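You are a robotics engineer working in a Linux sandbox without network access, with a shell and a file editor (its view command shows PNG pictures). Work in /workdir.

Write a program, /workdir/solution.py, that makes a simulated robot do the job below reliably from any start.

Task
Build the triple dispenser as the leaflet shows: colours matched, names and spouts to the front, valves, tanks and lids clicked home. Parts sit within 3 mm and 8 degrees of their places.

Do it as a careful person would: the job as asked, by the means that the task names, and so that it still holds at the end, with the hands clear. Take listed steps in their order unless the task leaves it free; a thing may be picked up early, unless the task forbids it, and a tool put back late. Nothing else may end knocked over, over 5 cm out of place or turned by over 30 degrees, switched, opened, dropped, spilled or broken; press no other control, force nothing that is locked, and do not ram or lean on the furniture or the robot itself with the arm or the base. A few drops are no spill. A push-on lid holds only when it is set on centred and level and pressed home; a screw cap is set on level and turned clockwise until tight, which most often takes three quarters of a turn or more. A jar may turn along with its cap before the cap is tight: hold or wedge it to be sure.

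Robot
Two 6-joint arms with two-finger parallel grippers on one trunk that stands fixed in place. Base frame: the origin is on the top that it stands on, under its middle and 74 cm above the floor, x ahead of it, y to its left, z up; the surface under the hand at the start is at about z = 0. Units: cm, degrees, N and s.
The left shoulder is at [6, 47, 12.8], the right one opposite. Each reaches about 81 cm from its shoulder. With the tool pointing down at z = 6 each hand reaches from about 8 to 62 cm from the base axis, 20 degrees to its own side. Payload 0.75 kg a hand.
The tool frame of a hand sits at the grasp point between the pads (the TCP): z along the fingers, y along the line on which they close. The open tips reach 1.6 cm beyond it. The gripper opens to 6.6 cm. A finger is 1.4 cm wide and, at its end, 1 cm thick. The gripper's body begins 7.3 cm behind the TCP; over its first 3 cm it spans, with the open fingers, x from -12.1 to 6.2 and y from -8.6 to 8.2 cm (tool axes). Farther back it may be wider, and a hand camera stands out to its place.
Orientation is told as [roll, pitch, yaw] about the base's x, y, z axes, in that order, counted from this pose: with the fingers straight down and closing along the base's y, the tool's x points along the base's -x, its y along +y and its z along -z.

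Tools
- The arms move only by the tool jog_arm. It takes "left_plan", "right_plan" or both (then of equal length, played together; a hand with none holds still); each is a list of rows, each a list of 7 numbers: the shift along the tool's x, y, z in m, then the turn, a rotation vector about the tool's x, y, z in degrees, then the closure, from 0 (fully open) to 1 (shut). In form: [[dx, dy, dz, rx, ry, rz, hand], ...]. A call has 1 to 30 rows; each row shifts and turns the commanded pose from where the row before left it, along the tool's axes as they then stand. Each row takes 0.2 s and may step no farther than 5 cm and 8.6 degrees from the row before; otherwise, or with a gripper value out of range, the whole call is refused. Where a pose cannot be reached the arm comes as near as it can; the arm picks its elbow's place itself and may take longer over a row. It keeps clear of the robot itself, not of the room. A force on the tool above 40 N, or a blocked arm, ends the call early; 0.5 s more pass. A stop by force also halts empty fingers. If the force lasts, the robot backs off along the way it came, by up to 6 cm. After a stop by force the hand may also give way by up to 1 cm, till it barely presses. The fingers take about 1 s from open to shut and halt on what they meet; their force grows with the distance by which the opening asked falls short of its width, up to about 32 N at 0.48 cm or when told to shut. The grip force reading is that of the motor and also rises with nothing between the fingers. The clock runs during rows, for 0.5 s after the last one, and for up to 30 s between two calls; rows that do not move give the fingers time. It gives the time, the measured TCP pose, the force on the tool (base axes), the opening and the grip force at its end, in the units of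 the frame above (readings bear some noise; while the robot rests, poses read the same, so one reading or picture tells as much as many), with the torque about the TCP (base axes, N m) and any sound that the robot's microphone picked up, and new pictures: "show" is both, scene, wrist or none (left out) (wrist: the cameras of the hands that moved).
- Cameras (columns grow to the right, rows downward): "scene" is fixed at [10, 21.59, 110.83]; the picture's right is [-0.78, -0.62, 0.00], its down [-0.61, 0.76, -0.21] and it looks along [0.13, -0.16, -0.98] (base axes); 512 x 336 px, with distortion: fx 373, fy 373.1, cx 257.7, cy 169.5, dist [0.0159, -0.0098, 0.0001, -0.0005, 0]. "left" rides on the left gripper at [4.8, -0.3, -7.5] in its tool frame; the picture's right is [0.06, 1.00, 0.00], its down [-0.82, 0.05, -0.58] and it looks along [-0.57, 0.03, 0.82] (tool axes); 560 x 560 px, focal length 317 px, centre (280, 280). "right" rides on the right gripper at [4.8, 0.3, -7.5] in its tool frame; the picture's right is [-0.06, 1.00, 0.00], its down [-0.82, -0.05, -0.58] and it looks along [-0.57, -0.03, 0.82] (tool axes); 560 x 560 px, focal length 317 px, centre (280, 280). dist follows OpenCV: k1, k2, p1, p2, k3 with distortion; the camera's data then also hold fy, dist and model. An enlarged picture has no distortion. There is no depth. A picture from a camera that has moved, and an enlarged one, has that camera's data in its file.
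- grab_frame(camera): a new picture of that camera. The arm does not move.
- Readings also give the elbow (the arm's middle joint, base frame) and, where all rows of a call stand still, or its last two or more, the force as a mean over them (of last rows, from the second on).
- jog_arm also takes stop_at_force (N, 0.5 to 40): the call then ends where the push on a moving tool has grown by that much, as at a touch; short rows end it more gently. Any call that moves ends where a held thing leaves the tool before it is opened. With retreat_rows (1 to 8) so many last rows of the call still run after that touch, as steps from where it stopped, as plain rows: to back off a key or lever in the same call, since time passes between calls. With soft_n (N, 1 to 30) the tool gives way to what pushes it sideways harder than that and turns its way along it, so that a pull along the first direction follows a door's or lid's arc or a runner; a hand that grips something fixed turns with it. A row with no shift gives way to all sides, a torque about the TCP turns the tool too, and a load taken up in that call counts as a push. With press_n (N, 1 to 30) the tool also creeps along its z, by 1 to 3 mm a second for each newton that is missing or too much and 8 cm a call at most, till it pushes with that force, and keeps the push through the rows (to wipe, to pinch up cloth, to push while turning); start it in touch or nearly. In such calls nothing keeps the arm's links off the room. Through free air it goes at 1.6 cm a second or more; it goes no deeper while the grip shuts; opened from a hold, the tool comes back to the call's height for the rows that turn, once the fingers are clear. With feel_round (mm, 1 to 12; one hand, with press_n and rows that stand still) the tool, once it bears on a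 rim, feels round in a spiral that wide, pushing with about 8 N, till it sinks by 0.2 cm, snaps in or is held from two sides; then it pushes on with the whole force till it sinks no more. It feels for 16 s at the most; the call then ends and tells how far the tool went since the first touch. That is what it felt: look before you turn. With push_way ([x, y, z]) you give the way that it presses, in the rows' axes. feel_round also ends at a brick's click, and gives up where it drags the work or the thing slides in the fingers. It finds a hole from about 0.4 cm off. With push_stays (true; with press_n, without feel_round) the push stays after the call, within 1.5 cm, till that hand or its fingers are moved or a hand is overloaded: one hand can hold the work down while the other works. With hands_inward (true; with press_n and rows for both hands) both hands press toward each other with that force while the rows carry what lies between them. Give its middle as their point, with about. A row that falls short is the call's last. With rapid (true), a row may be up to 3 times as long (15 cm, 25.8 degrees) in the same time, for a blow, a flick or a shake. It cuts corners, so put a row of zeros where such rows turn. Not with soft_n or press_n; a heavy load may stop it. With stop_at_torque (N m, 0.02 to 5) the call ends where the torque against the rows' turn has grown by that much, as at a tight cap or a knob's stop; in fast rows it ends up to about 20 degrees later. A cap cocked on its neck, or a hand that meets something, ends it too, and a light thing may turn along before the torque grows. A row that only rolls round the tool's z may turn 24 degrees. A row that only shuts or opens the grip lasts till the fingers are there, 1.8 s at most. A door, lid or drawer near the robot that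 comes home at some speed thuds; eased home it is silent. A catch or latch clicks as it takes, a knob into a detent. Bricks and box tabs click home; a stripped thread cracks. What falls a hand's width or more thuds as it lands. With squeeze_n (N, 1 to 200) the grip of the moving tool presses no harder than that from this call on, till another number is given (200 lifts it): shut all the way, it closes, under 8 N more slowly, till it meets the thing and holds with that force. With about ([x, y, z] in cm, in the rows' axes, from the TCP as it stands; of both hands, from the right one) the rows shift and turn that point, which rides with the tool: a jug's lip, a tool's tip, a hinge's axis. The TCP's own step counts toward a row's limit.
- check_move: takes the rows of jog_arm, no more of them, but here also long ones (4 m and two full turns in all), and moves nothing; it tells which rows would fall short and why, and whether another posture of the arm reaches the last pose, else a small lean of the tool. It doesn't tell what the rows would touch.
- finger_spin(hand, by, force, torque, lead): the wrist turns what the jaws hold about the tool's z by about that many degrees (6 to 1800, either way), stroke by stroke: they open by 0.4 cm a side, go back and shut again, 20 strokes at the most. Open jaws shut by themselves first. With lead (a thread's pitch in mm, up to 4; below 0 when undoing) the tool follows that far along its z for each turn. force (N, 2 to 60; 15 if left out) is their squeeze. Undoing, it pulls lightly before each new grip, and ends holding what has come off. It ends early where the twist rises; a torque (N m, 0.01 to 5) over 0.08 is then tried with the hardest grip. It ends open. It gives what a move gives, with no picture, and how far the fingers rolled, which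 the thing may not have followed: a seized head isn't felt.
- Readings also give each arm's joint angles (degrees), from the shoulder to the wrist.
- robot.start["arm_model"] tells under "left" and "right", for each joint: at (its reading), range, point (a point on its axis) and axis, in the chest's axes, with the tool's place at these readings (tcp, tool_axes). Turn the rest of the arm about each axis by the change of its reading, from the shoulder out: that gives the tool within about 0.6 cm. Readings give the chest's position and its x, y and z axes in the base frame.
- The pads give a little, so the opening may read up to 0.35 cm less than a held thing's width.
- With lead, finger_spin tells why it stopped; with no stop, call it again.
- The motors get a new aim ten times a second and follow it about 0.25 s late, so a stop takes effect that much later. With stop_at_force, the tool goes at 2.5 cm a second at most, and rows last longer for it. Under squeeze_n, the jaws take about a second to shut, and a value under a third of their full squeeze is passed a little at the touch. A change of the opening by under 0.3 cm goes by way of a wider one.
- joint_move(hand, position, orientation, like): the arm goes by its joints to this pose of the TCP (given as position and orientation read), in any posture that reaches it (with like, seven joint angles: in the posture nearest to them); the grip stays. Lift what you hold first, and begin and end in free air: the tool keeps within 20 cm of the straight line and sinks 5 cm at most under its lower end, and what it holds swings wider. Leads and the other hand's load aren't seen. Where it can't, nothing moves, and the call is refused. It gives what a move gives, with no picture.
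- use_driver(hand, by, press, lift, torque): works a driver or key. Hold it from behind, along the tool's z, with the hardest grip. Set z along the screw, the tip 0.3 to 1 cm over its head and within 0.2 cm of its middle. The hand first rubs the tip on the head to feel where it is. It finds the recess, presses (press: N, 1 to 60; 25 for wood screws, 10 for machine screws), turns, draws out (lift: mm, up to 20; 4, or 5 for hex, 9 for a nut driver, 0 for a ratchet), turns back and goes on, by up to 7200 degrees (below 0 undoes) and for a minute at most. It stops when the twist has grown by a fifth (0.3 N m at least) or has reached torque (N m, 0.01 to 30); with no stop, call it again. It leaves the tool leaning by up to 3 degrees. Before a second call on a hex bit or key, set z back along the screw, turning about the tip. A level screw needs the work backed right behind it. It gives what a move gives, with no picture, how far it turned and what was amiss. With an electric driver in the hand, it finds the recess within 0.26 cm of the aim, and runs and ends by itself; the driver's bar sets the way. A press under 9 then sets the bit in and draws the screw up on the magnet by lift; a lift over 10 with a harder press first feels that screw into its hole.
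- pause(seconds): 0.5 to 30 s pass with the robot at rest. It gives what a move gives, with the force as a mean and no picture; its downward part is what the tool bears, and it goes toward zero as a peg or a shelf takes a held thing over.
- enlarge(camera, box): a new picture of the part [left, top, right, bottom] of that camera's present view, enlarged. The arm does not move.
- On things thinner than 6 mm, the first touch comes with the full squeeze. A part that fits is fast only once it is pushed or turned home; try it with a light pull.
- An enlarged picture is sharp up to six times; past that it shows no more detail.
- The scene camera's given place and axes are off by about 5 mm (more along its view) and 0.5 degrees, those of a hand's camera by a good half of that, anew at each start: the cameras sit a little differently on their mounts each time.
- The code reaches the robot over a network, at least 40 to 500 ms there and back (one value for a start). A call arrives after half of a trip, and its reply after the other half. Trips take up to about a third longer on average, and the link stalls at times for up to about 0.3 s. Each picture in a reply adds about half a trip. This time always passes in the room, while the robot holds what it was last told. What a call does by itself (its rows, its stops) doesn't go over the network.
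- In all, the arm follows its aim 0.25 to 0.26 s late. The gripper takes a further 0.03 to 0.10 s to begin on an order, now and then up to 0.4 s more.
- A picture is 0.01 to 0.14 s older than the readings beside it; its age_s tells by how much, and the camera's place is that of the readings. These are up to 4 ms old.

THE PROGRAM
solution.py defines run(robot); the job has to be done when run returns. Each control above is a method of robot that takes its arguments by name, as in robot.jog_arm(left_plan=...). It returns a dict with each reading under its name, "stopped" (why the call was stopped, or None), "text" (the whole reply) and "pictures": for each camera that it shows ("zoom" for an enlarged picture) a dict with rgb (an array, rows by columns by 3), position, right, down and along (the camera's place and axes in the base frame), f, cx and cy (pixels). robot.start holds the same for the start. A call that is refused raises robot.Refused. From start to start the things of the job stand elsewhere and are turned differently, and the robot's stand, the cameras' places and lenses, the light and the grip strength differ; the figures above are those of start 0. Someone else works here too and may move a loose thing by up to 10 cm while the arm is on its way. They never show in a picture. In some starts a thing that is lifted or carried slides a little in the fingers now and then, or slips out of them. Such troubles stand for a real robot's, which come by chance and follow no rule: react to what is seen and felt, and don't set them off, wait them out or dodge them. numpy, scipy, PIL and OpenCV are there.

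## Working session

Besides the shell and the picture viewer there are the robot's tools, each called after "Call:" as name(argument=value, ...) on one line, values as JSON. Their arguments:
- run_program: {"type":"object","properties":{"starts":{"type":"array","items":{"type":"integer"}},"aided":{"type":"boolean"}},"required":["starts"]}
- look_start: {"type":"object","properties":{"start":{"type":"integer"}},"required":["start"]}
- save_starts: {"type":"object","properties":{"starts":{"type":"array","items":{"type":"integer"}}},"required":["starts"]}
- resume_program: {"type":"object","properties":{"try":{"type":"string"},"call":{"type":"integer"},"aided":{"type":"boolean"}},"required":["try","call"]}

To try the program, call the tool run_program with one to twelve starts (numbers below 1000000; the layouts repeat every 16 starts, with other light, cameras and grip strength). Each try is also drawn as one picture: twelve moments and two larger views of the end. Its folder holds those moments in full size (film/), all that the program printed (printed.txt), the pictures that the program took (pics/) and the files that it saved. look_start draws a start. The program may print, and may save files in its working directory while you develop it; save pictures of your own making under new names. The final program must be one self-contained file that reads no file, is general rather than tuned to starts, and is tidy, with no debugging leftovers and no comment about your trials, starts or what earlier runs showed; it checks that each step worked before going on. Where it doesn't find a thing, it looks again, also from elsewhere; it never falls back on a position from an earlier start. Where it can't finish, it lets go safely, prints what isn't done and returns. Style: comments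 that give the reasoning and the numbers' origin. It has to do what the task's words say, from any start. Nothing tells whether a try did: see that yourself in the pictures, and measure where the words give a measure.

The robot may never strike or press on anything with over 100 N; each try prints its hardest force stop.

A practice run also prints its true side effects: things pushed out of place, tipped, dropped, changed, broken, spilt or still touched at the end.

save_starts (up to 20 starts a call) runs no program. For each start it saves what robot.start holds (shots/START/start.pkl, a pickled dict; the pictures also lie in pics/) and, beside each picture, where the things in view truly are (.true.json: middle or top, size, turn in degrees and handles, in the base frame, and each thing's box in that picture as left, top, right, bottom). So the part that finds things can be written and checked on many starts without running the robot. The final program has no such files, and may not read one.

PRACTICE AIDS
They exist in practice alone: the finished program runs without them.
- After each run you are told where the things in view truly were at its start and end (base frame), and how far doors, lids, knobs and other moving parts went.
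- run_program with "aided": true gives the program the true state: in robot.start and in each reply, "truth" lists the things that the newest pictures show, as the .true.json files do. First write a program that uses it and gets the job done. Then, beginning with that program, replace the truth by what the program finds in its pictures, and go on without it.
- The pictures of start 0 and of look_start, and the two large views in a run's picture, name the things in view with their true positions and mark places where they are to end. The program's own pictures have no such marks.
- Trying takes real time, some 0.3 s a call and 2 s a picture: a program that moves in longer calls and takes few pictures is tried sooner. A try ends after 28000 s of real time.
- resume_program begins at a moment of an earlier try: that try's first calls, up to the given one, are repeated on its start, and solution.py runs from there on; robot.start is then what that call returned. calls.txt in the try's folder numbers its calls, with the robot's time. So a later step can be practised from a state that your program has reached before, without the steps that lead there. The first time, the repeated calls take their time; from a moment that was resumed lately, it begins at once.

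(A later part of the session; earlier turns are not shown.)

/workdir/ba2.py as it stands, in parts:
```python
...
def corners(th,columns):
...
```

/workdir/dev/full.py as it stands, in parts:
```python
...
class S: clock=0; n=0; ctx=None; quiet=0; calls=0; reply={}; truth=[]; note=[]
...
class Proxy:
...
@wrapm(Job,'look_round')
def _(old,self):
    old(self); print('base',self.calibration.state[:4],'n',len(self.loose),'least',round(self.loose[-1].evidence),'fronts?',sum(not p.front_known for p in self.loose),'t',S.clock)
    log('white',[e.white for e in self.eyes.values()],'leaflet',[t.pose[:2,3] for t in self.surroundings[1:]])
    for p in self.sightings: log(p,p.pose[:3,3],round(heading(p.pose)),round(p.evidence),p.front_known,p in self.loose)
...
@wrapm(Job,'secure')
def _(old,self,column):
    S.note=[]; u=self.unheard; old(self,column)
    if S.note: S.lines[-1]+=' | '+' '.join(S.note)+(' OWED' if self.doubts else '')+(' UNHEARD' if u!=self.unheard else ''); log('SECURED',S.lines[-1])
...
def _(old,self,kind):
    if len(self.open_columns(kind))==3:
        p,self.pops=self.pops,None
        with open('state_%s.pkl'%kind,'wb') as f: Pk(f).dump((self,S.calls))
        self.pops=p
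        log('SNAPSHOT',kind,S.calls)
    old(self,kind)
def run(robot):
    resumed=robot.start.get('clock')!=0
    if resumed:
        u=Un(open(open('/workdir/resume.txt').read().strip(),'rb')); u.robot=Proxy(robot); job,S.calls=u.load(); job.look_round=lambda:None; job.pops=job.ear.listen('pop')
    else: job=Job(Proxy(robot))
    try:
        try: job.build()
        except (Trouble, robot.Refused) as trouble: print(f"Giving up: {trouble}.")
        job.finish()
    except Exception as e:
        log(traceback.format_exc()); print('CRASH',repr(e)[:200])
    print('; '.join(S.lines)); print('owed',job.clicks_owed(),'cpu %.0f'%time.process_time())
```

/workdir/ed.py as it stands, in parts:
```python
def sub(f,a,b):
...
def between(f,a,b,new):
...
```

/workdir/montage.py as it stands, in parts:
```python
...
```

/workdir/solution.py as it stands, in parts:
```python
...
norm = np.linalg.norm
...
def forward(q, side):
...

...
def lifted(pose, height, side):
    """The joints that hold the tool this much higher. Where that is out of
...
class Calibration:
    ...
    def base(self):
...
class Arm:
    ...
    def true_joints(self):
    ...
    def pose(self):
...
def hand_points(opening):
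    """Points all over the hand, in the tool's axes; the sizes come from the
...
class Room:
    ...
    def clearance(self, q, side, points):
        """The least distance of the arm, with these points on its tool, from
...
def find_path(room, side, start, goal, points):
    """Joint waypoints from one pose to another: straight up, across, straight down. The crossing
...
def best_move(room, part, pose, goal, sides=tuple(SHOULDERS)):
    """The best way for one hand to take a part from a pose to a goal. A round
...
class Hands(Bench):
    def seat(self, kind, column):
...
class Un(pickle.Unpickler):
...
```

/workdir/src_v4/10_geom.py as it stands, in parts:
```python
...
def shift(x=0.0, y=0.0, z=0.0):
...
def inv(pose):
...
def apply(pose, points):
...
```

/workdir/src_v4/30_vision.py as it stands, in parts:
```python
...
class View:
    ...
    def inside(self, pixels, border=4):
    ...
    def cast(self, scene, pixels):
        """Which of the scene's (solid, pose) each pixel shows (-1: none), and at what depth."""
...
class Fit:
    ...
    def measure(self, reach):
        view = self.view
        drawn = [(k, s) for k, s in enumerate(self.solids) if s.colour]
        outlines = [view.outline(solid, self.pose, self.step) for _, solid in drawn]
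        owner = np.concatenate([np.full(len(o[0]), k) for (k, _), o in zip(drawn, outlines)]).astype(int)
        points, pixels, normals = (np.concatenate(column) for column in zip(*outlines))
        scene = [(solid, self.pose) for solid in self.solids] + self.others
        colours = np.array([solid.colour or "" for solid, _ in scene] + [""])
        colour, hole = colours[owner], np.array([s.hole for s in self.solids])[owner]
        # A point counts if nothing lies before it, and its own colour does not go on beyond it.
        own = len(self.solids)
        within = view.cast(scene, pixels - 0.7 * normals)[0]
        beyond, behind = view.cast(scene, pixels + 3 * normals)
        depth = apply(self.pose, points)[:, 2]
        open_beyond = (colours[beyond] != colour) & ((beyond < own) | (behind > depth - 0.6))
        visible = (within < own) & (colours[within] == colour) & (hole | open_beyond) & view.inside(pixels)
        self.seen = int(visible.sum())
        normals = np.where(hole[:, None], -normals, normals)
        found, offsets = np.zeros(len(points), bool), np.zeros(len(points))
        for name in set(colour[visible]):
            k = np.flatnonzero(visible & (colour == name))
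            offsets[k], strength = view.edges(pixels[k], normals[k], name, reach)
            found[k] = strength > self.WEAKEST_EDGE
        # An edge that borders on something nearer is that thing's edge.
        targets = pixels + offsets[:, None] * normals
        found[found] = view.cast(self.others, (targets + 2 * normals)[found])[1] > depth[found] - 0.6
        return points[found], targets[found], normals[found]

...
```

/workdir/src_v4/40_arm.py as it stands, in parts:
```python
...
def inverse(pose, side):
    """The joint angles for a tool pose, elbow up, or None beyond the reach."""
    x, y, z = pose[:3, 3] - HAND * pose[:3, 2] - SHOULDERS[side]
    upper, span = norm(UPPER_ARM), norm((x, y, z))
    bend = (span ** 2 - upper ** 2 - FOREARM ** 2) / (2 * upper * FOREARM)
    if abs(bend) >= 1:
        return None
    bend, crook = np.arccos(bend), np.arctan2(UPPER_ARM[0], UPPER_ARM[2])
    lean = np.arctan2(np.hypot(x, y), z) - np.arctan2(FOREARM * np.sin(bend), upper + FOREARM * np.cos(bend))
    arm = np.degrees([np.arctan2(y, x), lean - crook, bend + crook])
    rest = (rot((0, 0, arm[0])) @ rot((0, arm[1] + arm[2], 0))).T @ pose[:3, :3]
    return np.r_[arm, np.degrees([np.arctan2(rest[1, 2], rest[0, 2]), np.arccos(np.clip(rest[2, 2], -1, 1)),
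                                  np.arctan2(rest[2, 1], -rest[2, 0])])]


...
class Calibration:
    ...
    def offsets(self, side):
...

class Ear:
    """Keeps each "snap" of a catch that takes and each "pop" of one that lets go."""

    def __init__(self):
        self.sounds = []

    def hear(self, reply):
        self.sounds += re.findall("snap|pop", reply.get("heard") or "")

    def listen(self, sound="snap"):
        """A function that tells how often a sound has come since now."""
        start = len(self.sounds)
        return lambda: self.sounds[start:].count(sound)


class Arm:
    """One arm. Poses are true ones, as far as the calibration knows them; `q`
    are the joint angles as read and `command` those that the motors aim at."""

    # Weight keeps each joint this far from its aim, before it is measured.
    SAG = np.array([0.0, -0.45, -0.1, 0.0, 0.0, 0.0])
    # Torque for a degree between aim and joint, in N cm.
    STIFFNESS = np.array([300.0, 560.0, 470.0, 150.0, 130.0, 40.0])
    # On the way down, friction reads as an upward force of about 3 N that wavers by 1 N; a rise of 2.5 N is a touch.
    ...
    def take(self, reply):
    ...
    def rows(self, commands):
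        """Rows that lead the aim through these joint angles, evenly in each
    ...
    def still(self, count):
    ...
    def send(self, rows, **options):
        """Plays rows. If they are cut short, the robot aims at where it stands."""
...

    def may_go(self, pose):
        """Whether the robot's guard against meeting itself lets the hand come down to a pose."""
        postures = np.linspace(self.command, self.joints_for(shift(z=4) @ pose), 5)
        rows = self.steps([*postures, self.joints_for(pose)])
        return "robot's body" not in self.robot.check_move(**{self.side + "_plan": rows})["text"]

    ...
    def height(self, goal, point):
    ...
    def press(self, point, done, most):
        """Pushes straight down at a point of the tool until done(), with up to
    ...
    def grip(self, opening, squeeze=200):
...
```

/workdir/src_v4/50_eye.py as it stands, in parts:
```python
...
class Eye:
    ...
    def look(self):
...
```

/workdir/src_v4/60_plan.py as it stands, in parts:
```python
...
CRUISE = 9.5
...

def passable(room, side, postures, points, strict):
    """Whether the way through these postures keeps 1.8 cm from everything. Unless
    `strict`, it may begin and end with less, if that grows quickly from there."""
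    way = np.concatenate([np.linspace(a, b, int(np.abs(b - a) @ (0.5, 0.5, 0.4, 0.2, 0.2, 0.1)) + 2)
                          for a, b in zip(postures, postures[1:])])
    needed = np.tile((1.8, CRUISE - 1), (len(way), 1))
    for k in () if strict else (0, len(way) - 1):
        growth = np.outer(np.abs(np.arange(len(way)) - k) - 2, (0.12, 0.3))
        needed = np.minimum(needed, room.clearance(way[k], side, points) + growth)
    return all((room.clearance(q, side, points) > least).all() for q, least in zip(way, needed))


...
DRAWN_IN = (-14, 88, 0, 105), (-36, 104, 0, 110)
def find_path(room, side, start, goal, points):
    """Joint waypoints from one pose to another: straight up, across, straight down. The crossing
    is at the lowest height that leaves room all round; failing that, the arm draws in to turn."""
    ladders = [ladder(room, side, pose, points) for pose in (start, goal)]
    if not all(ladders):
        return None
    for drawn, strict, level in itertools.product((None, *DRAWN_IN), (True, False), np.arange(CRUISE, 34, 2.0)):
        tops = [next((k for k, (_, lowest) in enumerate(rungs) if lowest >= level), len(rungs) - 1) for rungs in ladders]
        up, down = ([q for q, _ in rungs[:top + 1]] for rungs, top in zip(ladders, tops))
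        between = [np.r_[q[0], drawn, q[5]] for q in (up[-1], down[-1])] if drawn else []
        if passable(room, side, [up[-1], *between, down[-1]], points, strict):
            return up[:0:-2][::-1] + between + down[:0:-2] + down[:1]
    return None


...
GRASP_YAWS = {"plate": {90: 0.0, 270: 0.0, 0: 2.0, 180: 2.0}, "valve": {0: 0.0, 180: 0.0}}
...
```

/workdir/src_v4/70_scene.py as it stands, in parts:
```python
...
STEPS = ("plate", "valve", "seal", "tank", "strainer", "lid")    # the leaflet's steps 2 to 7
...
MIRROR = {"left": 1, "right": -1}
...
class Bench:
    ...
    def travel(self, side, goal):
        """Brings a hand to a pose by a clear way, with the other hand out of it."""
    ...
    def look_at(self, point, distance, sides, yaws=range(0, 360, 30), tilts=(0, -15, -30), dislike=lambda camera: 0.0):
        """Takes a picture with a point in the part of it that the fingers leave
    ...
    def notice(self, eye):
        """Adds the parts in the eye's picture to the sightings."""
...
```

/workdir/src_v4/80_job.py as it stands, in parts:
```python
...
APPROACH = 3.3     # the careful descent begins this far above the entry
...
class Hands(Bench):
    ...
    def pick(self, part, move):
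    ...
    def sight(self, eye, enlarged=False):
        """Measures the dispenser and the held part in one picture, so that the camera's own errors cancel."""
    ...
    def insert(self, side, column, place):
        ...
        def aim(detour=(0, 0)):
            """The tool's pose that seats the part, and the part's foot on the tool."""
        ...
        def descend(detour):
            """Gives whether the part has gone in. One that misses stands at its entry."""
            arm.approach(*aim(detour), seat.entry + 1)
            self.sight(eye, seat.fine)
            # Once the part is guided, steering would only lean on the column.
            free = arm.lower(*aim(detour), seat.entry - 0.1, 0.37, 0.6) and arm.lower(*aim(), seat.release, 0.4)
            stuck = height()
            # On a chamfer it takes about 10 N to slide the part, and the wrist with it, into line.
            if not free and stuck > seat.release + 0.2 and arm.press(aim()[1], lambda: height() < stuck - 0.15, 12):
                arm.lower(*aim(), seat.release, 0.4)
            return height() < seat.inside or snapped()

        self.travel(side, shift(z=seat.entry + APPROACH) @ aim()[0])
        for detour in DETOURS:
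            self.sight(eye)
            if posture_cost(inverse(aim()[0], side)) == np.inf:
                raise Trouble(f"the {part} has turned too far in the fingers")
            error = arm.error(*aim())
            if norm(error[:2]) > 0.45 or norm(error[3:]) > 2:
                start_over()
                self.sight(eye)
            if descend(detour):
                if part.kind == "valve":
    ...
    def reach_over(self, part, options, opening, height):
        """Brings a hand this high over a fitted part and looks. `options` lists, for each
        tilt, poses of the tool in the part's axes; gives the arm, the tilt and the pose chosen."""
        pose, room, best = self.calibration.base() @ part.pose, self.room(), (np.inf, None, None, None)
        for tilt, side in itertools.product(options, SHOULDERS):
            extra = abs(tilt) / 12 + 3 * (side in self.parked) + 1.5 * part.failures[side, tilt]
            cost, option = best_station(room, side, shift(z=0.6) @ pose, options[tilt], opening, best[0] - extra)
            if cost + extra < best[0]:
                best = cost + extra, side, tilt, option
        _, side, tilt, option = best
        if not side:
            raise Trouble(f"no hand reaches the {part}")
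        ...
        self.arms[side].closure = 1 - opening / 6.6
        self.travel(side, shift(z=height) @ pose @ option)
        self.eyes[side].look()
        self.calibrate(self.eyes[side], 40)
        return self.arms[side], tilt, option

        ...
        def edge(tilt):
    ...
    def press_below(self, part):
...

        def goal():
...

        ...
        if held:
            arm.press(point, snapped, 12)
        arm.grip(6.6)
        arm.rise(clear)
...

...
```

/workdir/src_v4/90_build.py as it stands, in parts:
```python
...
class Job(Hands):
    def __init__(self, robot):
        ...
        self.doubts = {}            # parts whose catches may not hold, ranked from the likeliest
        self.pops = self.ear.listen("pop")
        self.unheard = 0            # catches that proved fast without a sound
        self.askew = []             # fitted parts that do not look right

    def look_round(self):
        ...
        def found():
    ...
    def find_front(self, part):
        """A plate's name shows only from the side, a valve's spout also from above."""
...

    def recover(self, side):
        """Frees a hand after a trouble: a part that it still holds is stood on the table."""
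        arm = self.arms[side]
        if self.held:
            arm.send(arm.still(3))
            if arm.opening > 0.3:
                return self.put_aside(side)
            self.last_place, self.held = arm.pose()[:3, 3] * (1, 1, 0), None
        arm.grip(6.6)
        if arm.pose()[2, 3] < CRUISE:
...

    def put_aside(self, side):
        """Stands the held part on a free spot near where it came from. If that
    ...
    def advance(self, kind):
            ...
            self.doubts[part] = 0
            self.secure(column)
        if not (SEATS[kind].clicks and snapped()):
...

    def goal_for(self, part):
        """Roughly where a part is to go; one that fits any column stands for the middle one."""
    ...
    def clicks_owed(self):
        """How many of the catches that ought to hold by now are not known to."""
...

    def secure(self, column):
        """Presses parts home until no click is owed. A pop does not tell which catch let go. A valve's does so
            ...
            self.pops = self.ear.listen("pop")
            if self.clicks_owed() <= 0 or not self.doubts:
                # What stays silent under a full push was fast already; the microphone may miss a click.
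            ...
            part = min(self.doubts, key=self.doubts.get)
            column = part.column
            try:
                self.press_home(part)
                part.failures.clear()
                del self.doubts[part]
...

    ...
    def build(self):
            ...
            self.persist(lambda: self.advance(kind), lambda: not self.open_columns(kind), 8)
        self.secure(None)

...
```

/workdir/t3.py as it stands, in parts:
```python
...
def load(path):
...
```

```bash
cd /workdir && tail -40 runs/043_start134/detail.txt | cut -c1-200; cat runs/043_start134/printed.txt | cut -c1-600; ls runs/043_start134; cat runs/043_start134/calls.txt | tail -5
```

```text
    c109 [-0.12  0.00  1.74 -0.46  0.46  0.03] F [ 0.40 -0.90  1.50] step [ 0.00  0.50  0.69  0.13 -1.05]
      fit 24 base True c110 194 0.93 [-0.01  0.02  0.00  0.07  0.07  0.07] [0.01 0.01 0.06]
      fit 25 held c110 162 0.65 [-0.01  0.01  0.04  0.57 -0.04  0.23] [0.02 0.02 0.02]
      held moved [-0.00 -0.01 -0.04 -0.04  0.57 -0.23] w 1.26 True
  lower [0.70 0.37 0.60] from [-0.08  0.04  1.75  0.24  0.33  0.21] drag 2.0
    c111 [-0.11 -0.00  1.30  0.28  0.41  0.20] F [-0.30  1.10  1.50] step [ 0.00  0.20  0.38  0.09 -0.73]
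    c112 [-0.07 -0.08  0.94 -0.11  0.21  0.05] F [ 1.20 -1.00  1.50] step [ 0.00  0.14  0.49  0.16 -0.81]
    c113 [-0.02 -0.00  0.69  0.19  0.12  0.05] F [-0.40  1.10  1.50] step [-0.00  0.11  0.28  0.15 -0.38]
  lower [0.08 0.40] from [-0.02 -0.00  0.69  0.19  0.12  0.05] drag 2.0
    c114 [-0.04 -0.02  0.37  0.08  0.02  0.13] F [ 0.80 -1.30  1.80] step [ 0.00  0.27  0.32  0.00 -0.59]
    c115 [-0.05 -0.00  0.13  0.08  0.03  0.11] F [ 0.30 -0.90  1.60] step [ 0.00  0.20  0.23  0.00 -0.43]
DONE g.pla l0 
      fit 26 base True c118 274 0.96 [-0.04  0.00 -0.02  0.10  0.18  0.05] [0.01 0.01 0.03]
      coverage 1.00

== blue plate [16.49  3.89] left tilt 0 cost 0.5 -> blue t244 c118 [ -61.04   23.75   95.40    0.00   60.85 -151.28]
      fit 27 table c120 54 1.00 [-0.01  0.05 -0.10 -0.03  0.10 -0.02] [0.02 0.03 0.10]
      fit 28 table c122 70 1.00 [-0.01  0.08 -0.09 -0.01  0.08  0.03] [0.02 0.02 0.05]
  approach (0.6,) from [-0.04  0.01  3.87 -0.10  0.05 -0.07]
    c123 [ 0.02  0.09  3.13 -0.03 -0.19 -0.20] F [ 0.40 -0.40  2.30] step [-0.04  0.67  0.63  0.09 -1.26]
    c124 [ 0.02 -0.04  2.28 -0.03 -0.16 -0.15] F [ 0.60 -0.60  1.90] step [ 0.00  0.81  0.47 -0.09 -1.24]
    c125 [-0.00  0.04  1.39  0.25 -0.15 -0.00] F [-0.10  0.50  1.60] step [ 0.00  0.68  0.68 -0.02 -1.32]
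    c126 [ 0.02 -0.05  0.70  0.05 -0.22 -0.04] F [ 0.20 -0.90  2.20] step [ 0.00  0.67  0.59 -0.02 -1.38]
  lower [0.05 0.60 0.60] from [ 0.02 -0.05  0.70  0.05 -0.22 -0.04] drag 2.3
    c127 [ 0.00 -0.02  0.10 -0.06 -0.19 -0.08] F [ 0.20 -0.80  2.10] step [ 0.00  0.49  0.48 -0.01 -0.97]
      fit 29 held c130 74 0.88 [ 0.00  0.01 -0.02 -0.07  0.01  0.19] [0.02 0.02 0.03]
      held moved [-0.01 -0.00  0.02 -0.01  0.07 -0.19] w 1.31 True
      fit 30 base True c132 158 0.85 [-0.06 -0.05 -0.01 -0.14  0.13 -0.09] [0.01 0.02 0.05]
      fit 31 held c132 73 0.81 [ 0.00 -0.03  0.04 -0.15  0.06  0.14] [0.02 0.02 0.03]
      held moved [ 0.03 -0.01 -0.04 -0.06  0.15 -0.14] w 1.31 True
  approach (1.8,) from [ 0.09 -0.25  4.09 -0.41  0.22  0.22]
    c133 [-0.05 -0.04  3.35 -0.32  0.29  0.22] F [ 0.60 -0.40  1.90] step [-0.11  0.30  1.10  0.08 -1.27]
    c134 [-0.10  0.08  2.65 -0.31  0.21  0.17] F [ 0.60 -0.50  2.00] step [-0.00  0.62  0.62  0.14 -1.17]
    c135 [-0.06  0.02  1.80 -0.30  0.14  0.22] F [ 0.60 -0.90  1.80] step [-0.00  0.89  0.36  0.10 -1.16]
      fit 32 base True c136 161 0.77 [-0.07 -0.11  0.62 -0.23  0.28 -0.03] [0.02 0.03 0.08]
      fit 33 held c136 24 0.00 [0.00 0.00 0.00 0.00 0.00 0.00] [0.02 0.05 0.05]
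      fit 34 sought c136 86 0.69 [-0.00 -0.35  0.43  0.39 -0.16  0.28] [0.04 0.08 0.08]
      held moved [ 0.01 -0.00  1.09 -0.00 -0.00  0.00] w 0.01 False
   TEXT c137 stopped in row 1 (left hand): the held thing left the tool; the commanded pose is now the measured one []
TROUBLE the left arm ended early: stopped in row 1 (left hand): the held thing left the tool; the commanded pose is now the measured one ['try', 'sought']
base [36.54  0.25 -0.06  0.37] n 18 least 17 fronts? 1 t 97.8
Trying again: the blue plate is not where it was.
Giving up: the left arm ended early: stopped in row 1 (left hand): the held thing left the tool; the commanded pose is now the measured one.
Not done: blue plate, blue valve, green valve, orange valve, blue seal, green seal, orange seal, blue tank, green tank, orange tank, blue strainer, green strainer, orange strainer, blue lid, green lid, orange lid.
o.pla r16 sought; blue plate l0 TROUBLE c87 ; g.pla l0; blue plate l0 TROUBLE c137 try sought
owed 0 cpu 68
calls.txt
detail.txt
film
film.png
o001.jpg
o002.jpg
o003.jpg
o004.jpg
o005.jpg
o006.jpg
o007.jpg
o008.jpg
o009.jpg
o010.jpg
o011.jpg
o012.jpg
o013.jpg
o014.jpg
o015.jpg
o016.jpg
o017.jpg
o018.jpg
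o019.jpg
o020.jpg
o021.jpg
o022.jpg
o023.jpg
o024.jpg
o025.jpg
o026.jpg
o027.jpg
o028.jpg
o029.jpg
o030.jpg
o031.jpg
o032.jpg
o033.jpg
o034.jpg
pics
printed.txt
solution.py
state_plate.pkl
137 280.4 s jog_arm
138 281.9 s jog_arm
139 284.1 s jog_arm
140 286.0 s jog_arm
141 290.8 s jog_arm
```

```bash
cd /workdir && grep -l -E "left the tool|has slipped" runs/0[3-4]*/detail.txt; for f in $(grep -l -E "left the tool|has slipped" runs/0[3-4]*/detail.txt); do echo "#### $f"; grep -B7 -A1 -E "^TROUBLE.*(left the tool|has slipped)" $f | cut -c1-170; done | head -120
```

```text
runs/038_start112/detail.txt
runs/038_start117/detail.txt
runs/041_start123/detail.txt
runs/043_start134/detail.txt
#### runs/038_start112/detail.txt
    c140 [ 0.00  0.12  1.00  0.28 -0.21  0.02] F [ 1.10 -0.40  2.60] step [-0.00  0.66  0.30 -0.32 -0.87]
    c141 [ 0.04  0.10  0.60  0.36 -0.20 -0.01] F [ 1.00 -0.70  2.60] step [-0.00  0.59  0.19 -0.27 -0.77]
  lower [0.05 0.60 0.60] from [ 0.04  0.10  0.60  0.36 -0.20 -0.01] drag 2.8
    c142 [-0.00 -0.03  0.01 -0.07 -0.06 -0.05] F [ 0.80 -0.40  3.00] step [ 0.00  0.73  0.38 -0.22 -1.12]
      fit 34 held c145 156 0.87 [-0.01  0.01  0.01 -0.15  1.46  0.22] [0.02 0.01 0.01]
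      held moved [-0.04  0.01 -0.01  0.15  1.46 -0.22] w 4.49
   TEXT c146 stopped in row 9 (left hand): the held thing left the tool; the commanded pose is now the measured one []
TROUBLE the left arm ended early: stopped in row 9 (left hand): the held thing left the tool; the commanded pose is now the measured one []
SNAPSHOT valve 148
#### runs/038_start117/detail.txt
    c385 [-0.03  0.03  3.29  0.30 -0.04 -0.10] F [0.60 0.40 2.30] step [ 0.01  0.71  0.85  0.19 -1.37]
    c386 [ 0.06 -0.04  2.36  0.20 -0.13 -0.13] F [ 0.70 -0.10  2.30] step [ 0.00  0.64  0.92 -0.06 -1.58]
    c387 [ 0.06 -0.02  1.49  0.17  0.17  0.05] F [ 1.00 -0.60  2.20] step [ 0.00  0.59  0.97  0.06 -1.51]
    c388 [-0.02  0.01  0.69  0.16  0.18  0.12] F [ 0.70 -0.60  2.40] step [ 0.00  0.54  1.09  0.02 -1.73]
  lower [0.05 0.60 0.60] from [-0.02  0.01  0.69  0.16  0.18  0.12] drag 2.4
    c389 [ 0.02  0.03  0.00  0.18 -0.31  0.09] F [ 0.70 -0.30  2.30] step [-0.00  0.45  0.60 -0.02 -1.14]
   TEXT c391 stopped in row 4 (left hand): the held thing left the tool; the commanded pose is now the measured one []
TROUBLE the left arm ended early: stopped in row 4 (left hand): the held thing left the tool; the commanded pose is now the measured one []

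#### runs/041_start123/detail.txt
    c160 [ 0.11 -0.01  0.62  0.08 -0.17  0.04] F [ 0.70 -0.60  2.10] step [-0.00  0.89  0.72 -0.07 -1.62]
  lower [0.05 0.60 0.60] from [ 0.11 -0.01  0.62  0.08 -0.17  0.04] drag 2.4
    c161 [ 0.10 -0.02  0.04  0.10 -0.24  0.02] F [ 0.90 -0.50  2.30] step [-0.00  0.61  0.49 -0.09 -1.06]
      fit 43 held c164 158 0.85 [-0.03  0.02 -0.03  0.09  1.48  0.10] [0.02 0.01 0.01]
      held moved [-0.03  0.02  0.03 -0.09  1.48 -0.10] w 4.5 True
   HEARD thud c165
   TEXT c165 stopped in row 9 (left hand): the held thing left the tool; the commanded pose is now the measured one []
TROUBLE the left arm ended early: stopped in row 9 (left hand): the held thing left the tool; the commanded pose is now the measured one ['thud']
SNAPSHOT valve 167
#### runs/043_start134/detail.txt
    c134 [-0.10  0.08  2.65 -0.31  0.21  0.17] F [ 0.60 -0.50  2.00] step [-0.00  0.62  0.62  0.14 -1.17]
    c135 [-0.06  0.02  1.80 -0.30  0.14  0.22] F [ 0.60 -0.90  1.80] step [-0.00  0.89  0.36  0.10 -1.16]
      fit 32 base True c136 161 0.77 [-0.07 -0.11  0.62 -0.23  0.28 -0.03] [0.02 0.03 0.08]
      fit 33 held c136 24 0.00 [0.00 0.00 0.00 0.00 0.00 0.00] [0.02 0.05 0.05]
      fit 34 sought c136 86 0.69 [-0.00 -0.35  0.43  0.39 -0.16  0.28] [0.04 0.08 0.08]
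      held moved [ 0.01 -0.00  1.09 -0.00 -0.00  0.00] w 0.01 False
   TEXT c137 stopped in row 1 (left hand): the held thing left the tool; the commanded pose is now the measured one []
TROUBLE the left arm ended early: stopped in row 1 (left hand): the held thing left the tool; the commanded pose is now the measured one ['try', 'sought']
```

```bash
cd /workdir && ls shots | head -3; ls shots/0/pics; python3 -c "
import json,glob
d=json.load(open(glob.glob('shots/0/pics/*scene*.true.json')[0]))
print(json.dumps(d)[:1500])
"; ls runs/043_start134/film | head -20; grep -n "^==\|TROUBLE" runs/043_start134/detail.txt; sed -n '/^== blue plate/,/TROUBLE/p' runs/043_start134/detail.txt | head -8 | cut -c1-160
```

```text
0
1
10
000_left.json
000_left.png
000_left.true.json
000_right.json
000_right.png
000_right.true.json
000_scene.json
000_scene.png
000_scene.true.json
{"time_s": 0.0, "things": [{"name": "name plate", "centre": [15.7, -16.6, 1.2], "size": [5.4, 1.4, 2.4], "yaw": 131.0, "tilt": 0, "foot_top_z": [0.0, 2.4], "box": [316, 128, 323, 147]}, {"name": "rubber seal", "centre": [16.5, 18.6, 0.5], "size": [2.6, 2.6, 0.9], "yaw": 110.0, "tilt": 0, "foot_top_z": [0.0, 0.9], "box": [241, 221, 250, 230]}, {"name": "strainer", "centre": [23.8, 10.5, 1.5], "size": [4.7, 4.7, 3.0], "yaw": 38.0, "tilt": 0, "foot_top_z": [0.0, 3.0], "box": [236, 180, 251, 196]}, {"name": "name plate", "centre": [49.2, -20.2, 1.2], "size": [5.4, 1.4, 2.4], "yaw": -143.0, "tilt": 0, "foot_top_z": [0.0, 2.4]}, {"name": "rubber seal", "centre": [49.0, 7.9, 0.5], "size": [2.6, 2.6, 0.9], "yaw": -74.0, "tilt": 0, "foot_top_z": [0.0, 0.9], "box": [182, 128, 191, 137]}, {"name": "strainer", "centre": [49.9, -0.7, 1.5], "size": [4.7, 4.7, 3.0], "yaw": -83.0, "tilt": 0, "foot_top_z": [0.0, 3.0], "box":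 [193, 100, 209, 116]}, {"name": "name plate", "centre": [52.6, -6.6, 1.2], "size": [5.4, 1.4, 2.4], "yaw": -10.0, "tilt": 0, "foot_top_z": [0.0, 2.4], "box": [200, 82, 214, 99]}, {"name": "rubber seal", "centre": [32.6, 40.7, 0.5], "size": [2.6, 2.6, 0.9], "yaw": -85.0, "tilt": 0, "foot_top_z": [0.0, 0.9], "box": [150, 247, 154, 256]}, {"name": "strainer", "centre": [38.5, -18.6, 1.5], "size": [4.7, 4.7, 3.0], "yaw": -115.0, "tilt": 0, "foot_top_z": [0.0, 3.0], "box": [259, 84, 273, 96]}, {"name": "dosing valve", "centre": [31.1, 49.5, 2.6], "size": [4.6, 7.2, 5.2], "yaw"
00_0s.png
01_19s.png
02_37s.png
03_55s.png
04_75s.png
05_98s.png
06_117s.png
07_144s.png
08_171s.png
09_209s.png
10_249s.png
11_291s.png
32:== orange plate [ 59.30 -16.96] right tilt 16 cost 2.6 -> orange t107 c51 [ 64.34  33.93  79.18  -7.03  81.41 -24.09]
67:== blue plate [21.07  2.26] left tilt 0 cost 0.2 -> blue t170 c80 [-60.97  23.91  95.29   0.00  60.80  28.88]
70:TROUBLE the blue plate is not where it was []
72:== green plate [13.98 -7.00] left tilt 0 cost 0.0 -> green t203 c92 [-65.55  37.56  71.35   0.00  71.09  24.27]
105:== blue plate [16.49  3.89] left tilt 0 cost 0.5 -> blue t244 c118 [ -61.04   23.75   95.40    0.00   60.85 -151.28]
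129:TROUBLE the left arm ended early: stopped in row 1 (left hand): the held thing left the tool; the commanded pose is now the measured one ['try', 'sought']
== blue plate [21.07  2.26] left tilt 0 cost 0.2 -> blue t170 c80 [-60.97  23.91  95.29   0.00  60.80  28.88]
      fit 17 table c83 53 1.00 [ 0.01 -0.16 -0.21 -0.13  0.11 -0.01] [0.02 0.04 0.13]
      fit 18 table c85 69 0.00 [0.00 0.00 0.00 0.00 0.00 0.00] [0.38 0.39 0.19]
TROUBLE the blue plate is not where it was []
== blue plate [16.49  3.89] left tilt 0 cost 0.5 -> blue t244 c118 [ -61.04   23.75   95.40    0.00   60.85 -151.28]
      fit 27 table c120 54 1.00 [-0.01  0.05 -0.10 -0.03  0.10 -0.02] [0.02 0.03 0.10]
      fit 28 table c122 70 1.00 [-0.01  0.08 -0.09 -0.01  0.08  0.03] [0.02 0.02 0.05]
  approach (0.6,) from [-0.04  0.01  3.87 -0.10  0.05 -0.07]
```

```bash
cd /workdir && python3 montage.py v/m.png 3 0.7 runs/043_start125/o012.jpg runs/043_start125/o013.jpg runs/043_start125/o015.jpg runs/043_start125/o017.jpg runs/043_start125/o018.jpg runs/043_start134/o034.jpg
```

```text
(no output)
```

View /workdir/v/m.png

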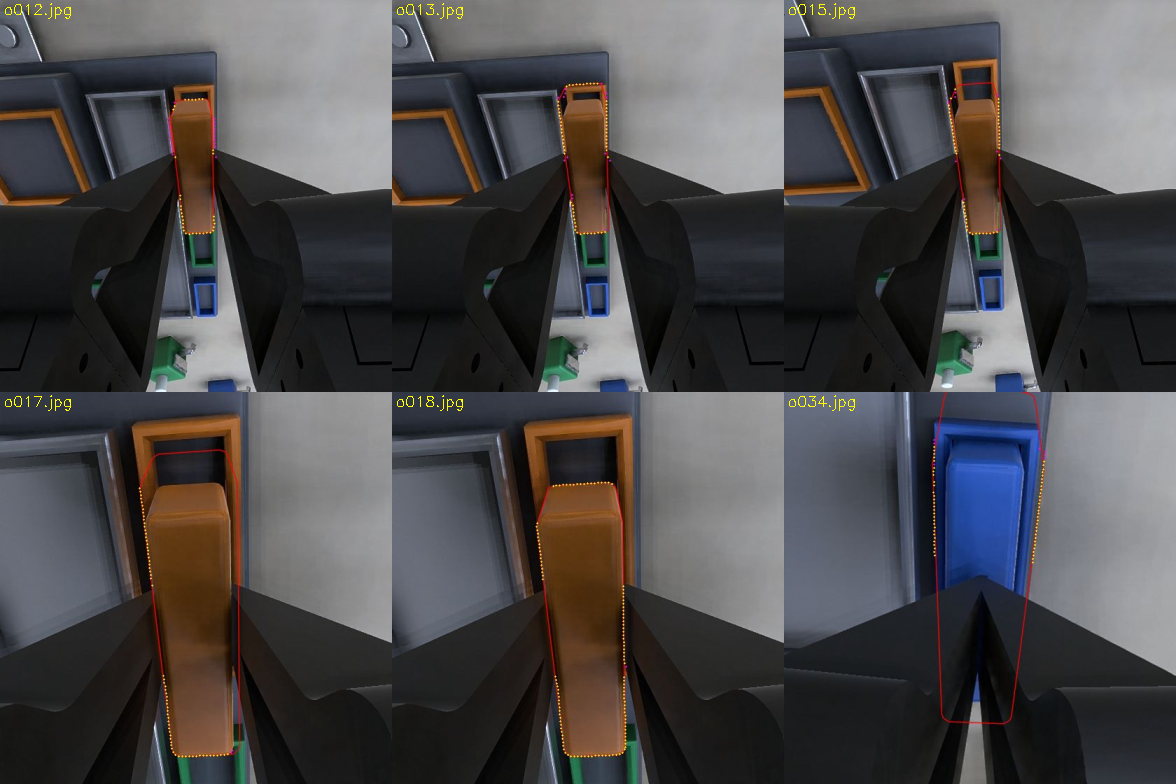

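```bash
cd /workdir && grep -n -B14 -A6 "HEARD pop c218" runs/043_start132/detail.txt | cut -c1-190; sed -n 212,222p runs/043_start132/calls.txt; cat runs/043_start132/printed.txt | cut -c1-700; grep -h "HEARD pop\b" runs/04[13]*/detail.txt | wc -l; grep -h "HEARD.*pop" runs/04[13]*/detail.txt | wc -l
```

```text
228-  lower [0.50 0.37 0.60] from [-0.20  0.23  0.95  0.98 -0.02  0.05] drag 1.9
229-    c211 [-0.05  0.20  0.41  0.77 -0.36 -0.05] F [ 2.50 -3.00  2.70] step [ 0.00  0.18  0.37  0.06 -0.93]
230-  lower [0.15 0.40] from [-0.05  0.20  0.41  0.77 -0.36 -0.05] drag 1.9
231-    c212 [-0.02  0.19  0.37  0.77 -0.46  0.05] F [0.40 0.50 3.10] step [ 0.00  0.09  0.33  0.00 -0.42]
232-    c213 [ 0.03  0.07  0.17  0.47 -0.66  0.05] F [ 2.90 -4.10  2.90] step [-0.00  0.08  0.28  0.00 -0.35]
233-  press 14
234-    c214 [ 0.04  0.08  0.05  0.48 -0.66 -0.05] F [ 2.10 -2.00  3.00] step [-0.00  0.20  0.18 -0.01 -0.08]
235-   HEARD snap c215
236-    c215 [ 0.10  0.02 -0.11  0.08 -0.87 -0.25] F [ 7.10 -8.70 13.40] step [-0.00  0.20  0.18 -0.01 -0.08]
237-  pressed 1
238-DONE o.val l0 snap
239-SNAPSHOT seal 217
240-
241-== seal [34.39 56.38] left tilt 0 cost 0.0 -> green t378 c217 [-50.66  28.32  77.23   0.00  74.45   9.82]
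242:   HEARD pop c218
243-      fit 55 table c219 32 1.00 [-0.00 -0.00  0.00 -0.01 -0.01 -0.10] [0.03 0.02 0.11]
244-      fit 56 table c221 42 1.00 [ 0.00 -0.02  0.03 -0.01 -0.04 -0.02] [0.02 0.02 0.07]
245-  approach (0.6,) from [ 0.01 -0.10  4.02 -0.03  0.16 -0.00]
246-    c222 [ 0.07 -0.08  3.13  0.00  0.13 -0.02] F [0.90 0.80 2.80] step [-0.01  0.98  0.80  0.23 -1.86]
247-    c223 [ 0.03 -0.08  2.29 -0.04  0.22 -0.03] F [ 1.30 -0.10  2.70] step [-0.00  0.95  0.83  0.24 -1.84]
248-    c224 [-0.02  0.08  1.43  0.50 -0.11 -0.05] F [1.10 0.60 3.10] step [-0.00  1.02  0.76  0.21 -1.90]
212 370.0 s jog_arm
213 371.4 s jog_arm
214 372.8 s jog_arm
215 374.2 s jog_arm
216 375.9 s jog_arm
217 377.5 s jog_arm
218 383.5 s jog_arm
219 383.8 s grab_frame
220 386.2 s jog_arm
221 386.5 s grab_frame
222 388.3 s jog_arm
base [36.73  9.56 -0.05 -0.53] n 18 least 13 fronts? 2 t 93.7
The dispenser is built.
o.pla r0; g.pla r-16; b.pla r-40 x2; b.val l0 snap; g.val l0 snap; o.val l0 snap; sea l0 pop | PINCHv pop PINCHv snap PINCHv pop snap PINCHv PINCHv snap; sea l0; sea l0; b.tan l0 | TOPt . snap .; g.tan l0 | TOPt snap, pop . PINCHv snap; o.tan l-8 | TOPt . snap .; str l-8; str r-16; str r-32 sought pop | PINCHv snap; o.lid r-16 | TOPl snap .; b.lid r0 relay; b.lid l0 x2 | TOPl snap .; g.lid l-24 | TOPl snap, pop . PINCHv snap
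owed 0 cpu 181
9
22
```

```bash
cd /workdir && sed -n '/HEARD pop c218/,/SECURED/p' runs/043_start132/detail.txt | grep -E "press_below|HEARD|over|pressed" | cut -c1-120; cat > t4.py <<'E'
import sys
exec(open('/workdir/solution.py').read())
u=Un(open(sys.argv[1],'rb')); u.robot=None; job=u.load()[0]
job.guard=lambda s,p:0.0
arm=job.arms['left']; print(arm.pose()[:3,3],arm.q,arm.command-arm.q,arm.sag,arm.way)
seal=min([p for p in job.loose if p.kind=='seal'],key=lambda p:norm(p.pose[:2,3]-(34.4,56.4)))
room=job.room()
m=best_move(job.room(but=seal),seal,seal.pose,job.calibration.base()@job.seat('seal','green'),['left'])
high=forward(lifted(seal.pose@m.grasp,9.8,'left'),'left')
pts=hand_points(6.6)
path=find_path(room,'left',arm.pose(),high,pts)
last=arm.true_joints()
for q in path:
    for s in np.linspace(0,1,3 if abs(q-last).max()<20 else 16)[1:]:
        qq=last+s*(q-last); print(forward(qq,'left')[:3,3],room.clearance(qq,'left',pts))
    print('--',q); last=q
E
python3 t4.py runs/043_start132/state_seal.pkl
```

```text
   HEARD pop c218
 = press_below green valve c245
  over left -32 [-62.83  16.17  98.76  34.17  56.18 -81.91]
   HEARD pop c263
  pressed 0
 = press_below green valve c265
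  over left -32 [-62.61  16.33  98.70  34.91  56.51 -82.24]
   HEARD snap c276
  pressed 1
 = press_below blue valve c278
  over left -32 [-56.32   2.72 115.32  35.33  50.15 -78.54]
   HEARD pop c288
   HEARD snap c289
  pressed 1
 = press_below blue valve c291
  over left -32 [-56.11   3.45 115.13  35.81  50.00 -78.75]
  pressed 0
 = press_below orange valve c311
  over left -32 [-67.05  30.82  74.48  31.96  67.40 -79.52]
   HEARD snap c323
  pressed 1
[36.39  1.41  8.01] [-55.79  45.36  48.19   0.82  90.32 -57.37] [-0.04 -2.48 -0.74 -0.08  0.04  0.11] [-0.13 -0.11 -0.23 -0.10 -0.14 -0.21] [ 1.00 -1.00 -1.00  1.00  1.00  1.00]
[36.40  1.40  8.76] [0.90 6.98]
[36.39  1.41  9.51] [1.48 7.73]
-- [-56.76  45.29  45.04   1.23  91.81 -56.55]
[36.42  1.37 11.02] [2.54 9.23]
[36.39  1.41 12.51] [ 3.57 10.73]
-- [-56.76  45.83  38.30   1.24  98.01 -56.41]
[39.66  4.95 13.05] [ 3.54 11.28]
[42.45  8.79 13.52] [ 4.00 11.76]
[44.74 12.88 13.92] [ 4.00 12.17]
[46.51 17.15 14.23] [ 4.00 12.50]
[47.74 21.51 14.46] [ 4.00 12.74]
[48.44 25.91 14.61] [ 4.00 12.90]
[48.60 30.26 14.66] [ 4.00 12.97]
[48.24 34.51 14.62] [ 4.00 12.95]
[47.40 38.58 14.49] [ 4.00 12.83]
[46.09 42.41 14.26] [ 4.00 12.61]
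[44.37 45.95 13.93] [ 4.00 12.29]
[42.29 49.16 13.50] [ 3.87 11.87]
[39.89 51.99 12.97] [ 4.00 11.35]
[37.24 54.40 12.33] [ 4.00 10.72]
[34.39 56.38 11.60] [ 4.00 10.00]
-- [ 18.28  -7.01 120.05   0.00  66.96  -1.68]
```

```bash
cd /workdir && cat > st2.py <<'E'
import re,glob
for f in sorted(glob.glob('runs/04[1-9]*/detail.txt')):
    t=open(f).read()
    for m in re.finditer(r' = press_below (\w+ \w+) c\d+\n(.*?)pressed (\w+)',t,re.S):
        b=m.group(2); pre,_,post=b.partition('  press 12')
        Fz=[float(x) for x in re.findall(r'F \[\s*\S+\s+\S+\s+(\S+)\]',post)]
        ev=[('H'+l.split('HEARD ')[1].split(' c')[0]) if 'HEARD' in l else '.' for l in post.splitlines()[1:] if l.strip()]
        print(f[5:17],m.group(1),re.findall('HEARD (.*) c',pre),' '.join(ev),Fz,m.group(3))
E
python3 st2.py
```

```text
041_start123 green valve ['snap']  [] 1
041_start124 orange valve ['snap']  [] 1
041_start124 orange valve ['snap']  [] 1
041_start124 orange valve ['snap']  [] 1
041_start124 orange valve ['snap']  [] 1
042_start124 green tank [] . Hsnap . [3.2, 5.5] 1
042_start124 blue tank [] Hsnap . [3.2] 1
042_start124 orange tank ['pop'] Hsnap . [3.2] 1
042_start124 orange valve [] . . . . . . . [6.0, 6.5, 7.4, 8.4, 8.8, 11.0, 15.1] 0
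042_start124 green valve ['snap']  [] 1
042_start124 green tank [] . . . . . . . . . . . . [6.8, 8.1, 9.6, 9.6, 9.8, 9.0, 9.1, 8.4, 7.9, 6.0, 6.7, 7.8] 0
042_start124 green valve ['snap']  [] 1
042_start124 blue tank ['pop'] . . . . . . . . . . Hsnap . [4.5, 6.5, 8.6, 10.3, 9.3, 9.5, 9.3, 8.2, 9.8, 9.2, 8.2] 1
042_start124 blue valve [] Hsnap . [3.3] 1
042_start124 orange tank [] . Hsnap . [3.5, 4.3] 1
043_start125 green valve ['snap']  [] 1
043_start125 orange valve [] Hsnap . [3.0] 1
043_start126 orange valve ['snap']  [] 1
043_start127 blue valve [] Hsnap . [1.2] 1
043_start127 blue valve [] Hsnap . [6.4] 1
043_start128 blue valve ['snap']  [] 1
043_start128 blue valve ['snap']  [] 1
043_start129 blue valve ['snap']  [] 1
043_start132 green valve [] . . . . . . Hpop . [6.8, 9.9, 8.9, 9.1, 11.0, 10.7, 15.5] 0
043_start132 green valve [] Hsnap . [5.4] 1
043_start132 blue valve ['pop'] Hsnap . [3.8] 1
043_start132 blue valve [] . . . . . . . . [6.6, 8.2, 8.3, 8.6, 8.5, 12.1, 14.6, 17.8] 0
043_start132 orange valve [] Hsnap . [6.0] 1
043_start132 green valve ['snap']  [] 1
043_start132 green valve ['snap']  [] 1
043_start132 green valve ['snap']  [] 1
043_start133 orange valve ['snap']  [] 1
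043_start133 green valve ['snap']  [] 1
```

```bash
cd /workdir && cat > e.py <<'E'
from ed import *
# edges that a thing of the same colour explains
sub('src/30_vision.py','''        within = view.cast(scene, pixels - 0.7 * normals)[0]
        beyond, behind = view.cast(scene, pixels + 3 * normals)
        depth = apply(self.pose, points)[:, 2]
        open_beyond = (colours[beyond] != colour) & ((beyond < own) | (behind > depth - 0.6))
        visible = (within < own) & (colours[within] == colour) & (hole | open_beyond) & view.inside(pixels)
        self.seen = int(visible.sum())
''','''        within = view.cast(scene, pixels - 0.7 * normals)[0]
        beyond, behind = view.cast(scene, pixels + 3 * normals)
        depth = apply(self.pose, points)[:, 2]
        open_beyond = (colours[beyond] != colour) & ((beyond < own) | (behind > depth - 0.6))
        visible = (within < own) & (colours[within] == colour) & (hole | open_beyond) & view.inside(pixels)
''')
sub('src/30_vision.py','''        # An edge that borders on something nearer is that thing's edge.
        targets = pixels + offsets[:, None] * normals
        found[found] = view.cast(self.others, (targets + 2 * normals)[found])[1] > depth[found] - 0.6
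        return''','''        # An edge that borders on something nearer is that thing's edge. One where
        # another thing of the same colour ends tells nothing either way.
        targets = pixels + offsets[:, None] * normals
        inner = view.cast(self.others, (targets - 1.5 * normals)[found])[0]
        outer, distance = view.cast(self.others, (targets + 2 * normals)[found])
        shared = (colours[own:][inner] == colour[found]) & (colours[own:][outer] != colour[found])
        self.seen = int(visible.sum() - shared.sum())
        found[found] = (distance > depth[found] - 0.6) & ~shared
        return''')
# pops are laid at the column where a hand last worked
between('src/40_arm.py','class Ear:','class Arm:','''class Ear:
    """Keeps each "snap" of a catch that takes and each "pop" of one that lets go."""

    def __init__(self):
        self.sounds = []
        self.column = None      # where a hand works, or has last worked
        self.popped = []        # that column for each pop not yet seen to

    def hear(self, reply):
        sounds = re.findall("snap|pop", reply.get("heard") or "")
        self.sounds += sounds
        self.popped += [self.column] * sounds.count("pop")

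    def listen(self):
        """A function that tells whether a catch has taken since now."""
        start = len(self.sounds)
        return lambda: "snap" in self.sounds[start:]


''')
sub('src/80_job.py','''        self.travel(side, shift(z=seat.entry + APPROACH) @ aim()[0])
        for detour''','''        self.travel(side, shift(z=seat.entry + APPROACH) @ aim()[0])
        self.ear.column = column
        for detour''')
sub('src/80_job.py','''        self.travel(side, shift(z=height) @ pose @ option)
''','''        self.travel(side, shift(z=height) @ pose @ option)
        self.ear.column = part.column
''')
sub('src/80_job.py','''            self.sight(eye, seat.fine)
''','''            self.sight(eye, seat.fine)
            error = arm.error(*aim(detour))
            if norm(error[:2]) > 0.4 or norm(error[3:]) > 3 or height() < seat.entry + 0.3:
                return False
''')
sub('src/80_job.py','arm.press(point, snapped, 12)','arm.press(point, snapped, 6)')
sub('src/90_build.py','''        self.pops = self.ear.listen("pop")
        self.unheard''','''        self.unheard''')
between('src/90_build.py','    def secure(self, column):','            if self.clicks_owed() <= 0','''    def secure(self):
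        """Presses parts home until no click is owed. A pop does not tell which catch let go. A valve's does so
        most easily, as it has the whole column for a lever; a second pop is most likely the tank's above it."""
        for _ in range(12):
            popped, self.ear.popped = self.ear.popped, []
            for part in self.fitted if popped else ():
                ranks = {"valve": 1, "tank": 3, "lid": 4} if part.column in popped else {"valve": 2 if len(popped) == 1 else 5}
                if part.kind in ranks:
                    self.doubts[part] = min(ranks[part.kind], self.doubts.get(part, np.inf))
''')
sub('src/90_build.py','''            column = part.column
            try:
                self.press_home''','''            try:
                self.press_home''')
s=open('/workdir/src/90_build.py').read().replace('self.secure(column)','self.secure()').replace('self.secure(None)','self.secure()'); open('/workdir/src/90_build.py','w').write(s)
# more room when crossing
between('src/60_plan.py','def passable(','    for k in () if strict','''def passable(room, side, postures, points, gap, strict):
    """Whether the way through these postures keeps this gap from everything. Unless
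    `strict`, it may begin and end with less, if that grows quickly from there."""
    way = np.concatenate([np.linspace(a, b, int(np.abs(b - a) @ (0.5, 0.5, 0.4, 0.2, 0.2, 0.1)) + 2)
                          for a, b in zip(postures, postures[1:])])
    needed = np.tile((gap, CRUISE - 1), (len(way), 1))
''')
between('src/60_plan.py','    for drawn, strict, level in','    return None\n\n\n# How each','''    # A fast shoulder trails its aim by up to 3 cm at the hand.
    for drawn, rule, level in itertools.product((None, *DRAWN_IN), ((3.2, True), (1.8, True), (1.8, False)), np.arange(CRUISE, 34, 2.0)):
        tops = [next((k for k, (_, lowest) in enumerate(rungs) if lowest >= level), len(rungs) - 1) for rungs in ladders]
        up, down = ([q for q, _ in rungs[:top + 1]] for rungs, top in zip(ladders, tops))
        across = [up[-1], *([np.r_[q[0], drawn, q[5]] for q in (up[-1], down[-1])] if drawn else []), down[-1]]
        if passable(room, side, across, points, *rule):
            # Each corner comes twice, so that the arm catches up there.
            return up[:0:-2][::-1] + across + down[:0:-2] + down[:1]
''')
sub('dev/full.py','''def _(old,self,column):
    S.note=[]; u=self.unheard; old(self,column)''','''def _(old,self):
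    S.note=[]; u=self.unheard; old(self)''')
sub('dev/full.py','''        p,self.pops=self.pops,None
''','')
sub('dev/full.py','''        self.pops=p
''','')
sub('dev/full.py','''; job.pops=job.ear.listen('pop')''','')
between('src/90_build.py','    def recover(self, side):','        arm.grip(6.6)','''    def recover(self, side):
        """Frees a hand after a trouble: a part that it still holds is stood on the table."""
        arm = self.arms[side]
        if self.held:
            arm.rest()
            if arm.opening > 0.3:
                return self.put_aside(side)
            self.last_place, self.held = arm.pose()[:3, 3] * (1, 1, 0), None
''')
sub('src/40_arm.py','''    def may_go(self''','''    def rest(self):
        """Gives fingers that have lost their hold the time to shut."""
        self.take(self.robot.pause(seconds=1))

    def may_go(self''')
E
python3 e.py && cat > dev/e44.py <<'E'

import random
def run(robot):
    job=Job(Proxy(robot)); job.look_round(); rnd=random.Random(int(job.calibration.state[1]*1000))
    parts=sorted(job.loose,key=lambda p:STEPS.index(p.kind)); out=[]
    NAMES={'plate':'name plate','valve':'dosing valve','seal':'rubber seal'}
    for part in parts:
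        if part not in job.loose: continue
        try:
            job.find_front(part)
            m=best_move(job.room(but=part),part,part.pose,part.pose)
            if not m.side: continue
            job.pick(part,m); arm=job.arms[m.side]; start=arm.pose()[:3,3]
            # carry it toward the dispenser, and let go on the way
            goal=None
            for mv in (best_move(job.room(),part,part.pose if 0 else arm.pose()@part.pose,job.goal_for(part),[m.side]),):
                if mv.side: goal=shift(z=4.2)@mv.goal@inv(part.pose) if part.kind in GRASP_YAWS else shift(z=4.2)@mv.goal@mv.grasp
            if goal is None or inverse(goal,m.side) is None: goal=shift(*(np.array([24,15*MIRROR[m.side],9])-start))@arm.pose()
            pts=np.r_[hand_points(round(arm.opening,1)),apply(part.pose,part.corners[::3])]
            path=find_path(job.room(),m.side,arm.pose(),goal,pts)
            if path is None: job.last_place=start; job.put_aside(m.side); continue
            before=arm.command.copy(); rows=arm.rows([q-job.calibration.offsets(m.side)+arm.sag for q in path])
            k=rnd.randrange(1,max(2,min(len(rows)-5,24))); n=min(len(rows),k+4)
            for r in rows[k:]: r[6]=max(0,1-(arm.opening+1.2)/6.6)
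            arm.closure=rows[-1][6]; job.held=None; z=None
            arm.send(rows[:n]+arm.still(4)); arm.command=arm.q+arm.sag; here=arm.pose()[:3,3]
            arm.grip(6.6)
            try: job.travel(m.side,forward(lifted(arm.pose(),10,m.side),m.side))
            except Trouble: pass
            job.eyes[m.side].look(); job.notice(job.eyes[m.side]); t1=S.truth
            job.look_at(here*(1,1,0),30,[m.side]); job.notice(job.eyes[m.side])
            c=[t for t in S.truth+t1 if part.kind in t['name'] and t['tilt']>3]
            new=[t for t in c if all(norm(np.subtract(t['centre'],o))>1 for o in out)]
            out+=[t['centre'] for t in new]
            print(part.kind,'row %d/%d'%(k,len(rows)),np.round(here).astype(int),[(t['centre'],t['tilt']) for t in new[:1]] or '')
        except Trouble as e:
            print(part.kind,e); job.last_place=np.array([25.,20,0]); job.recover(m.side)
E
cat dev/full.py dev/e44.py > dev/x.py; python3 build.py dev/x.py
```

```text
(no output)
```

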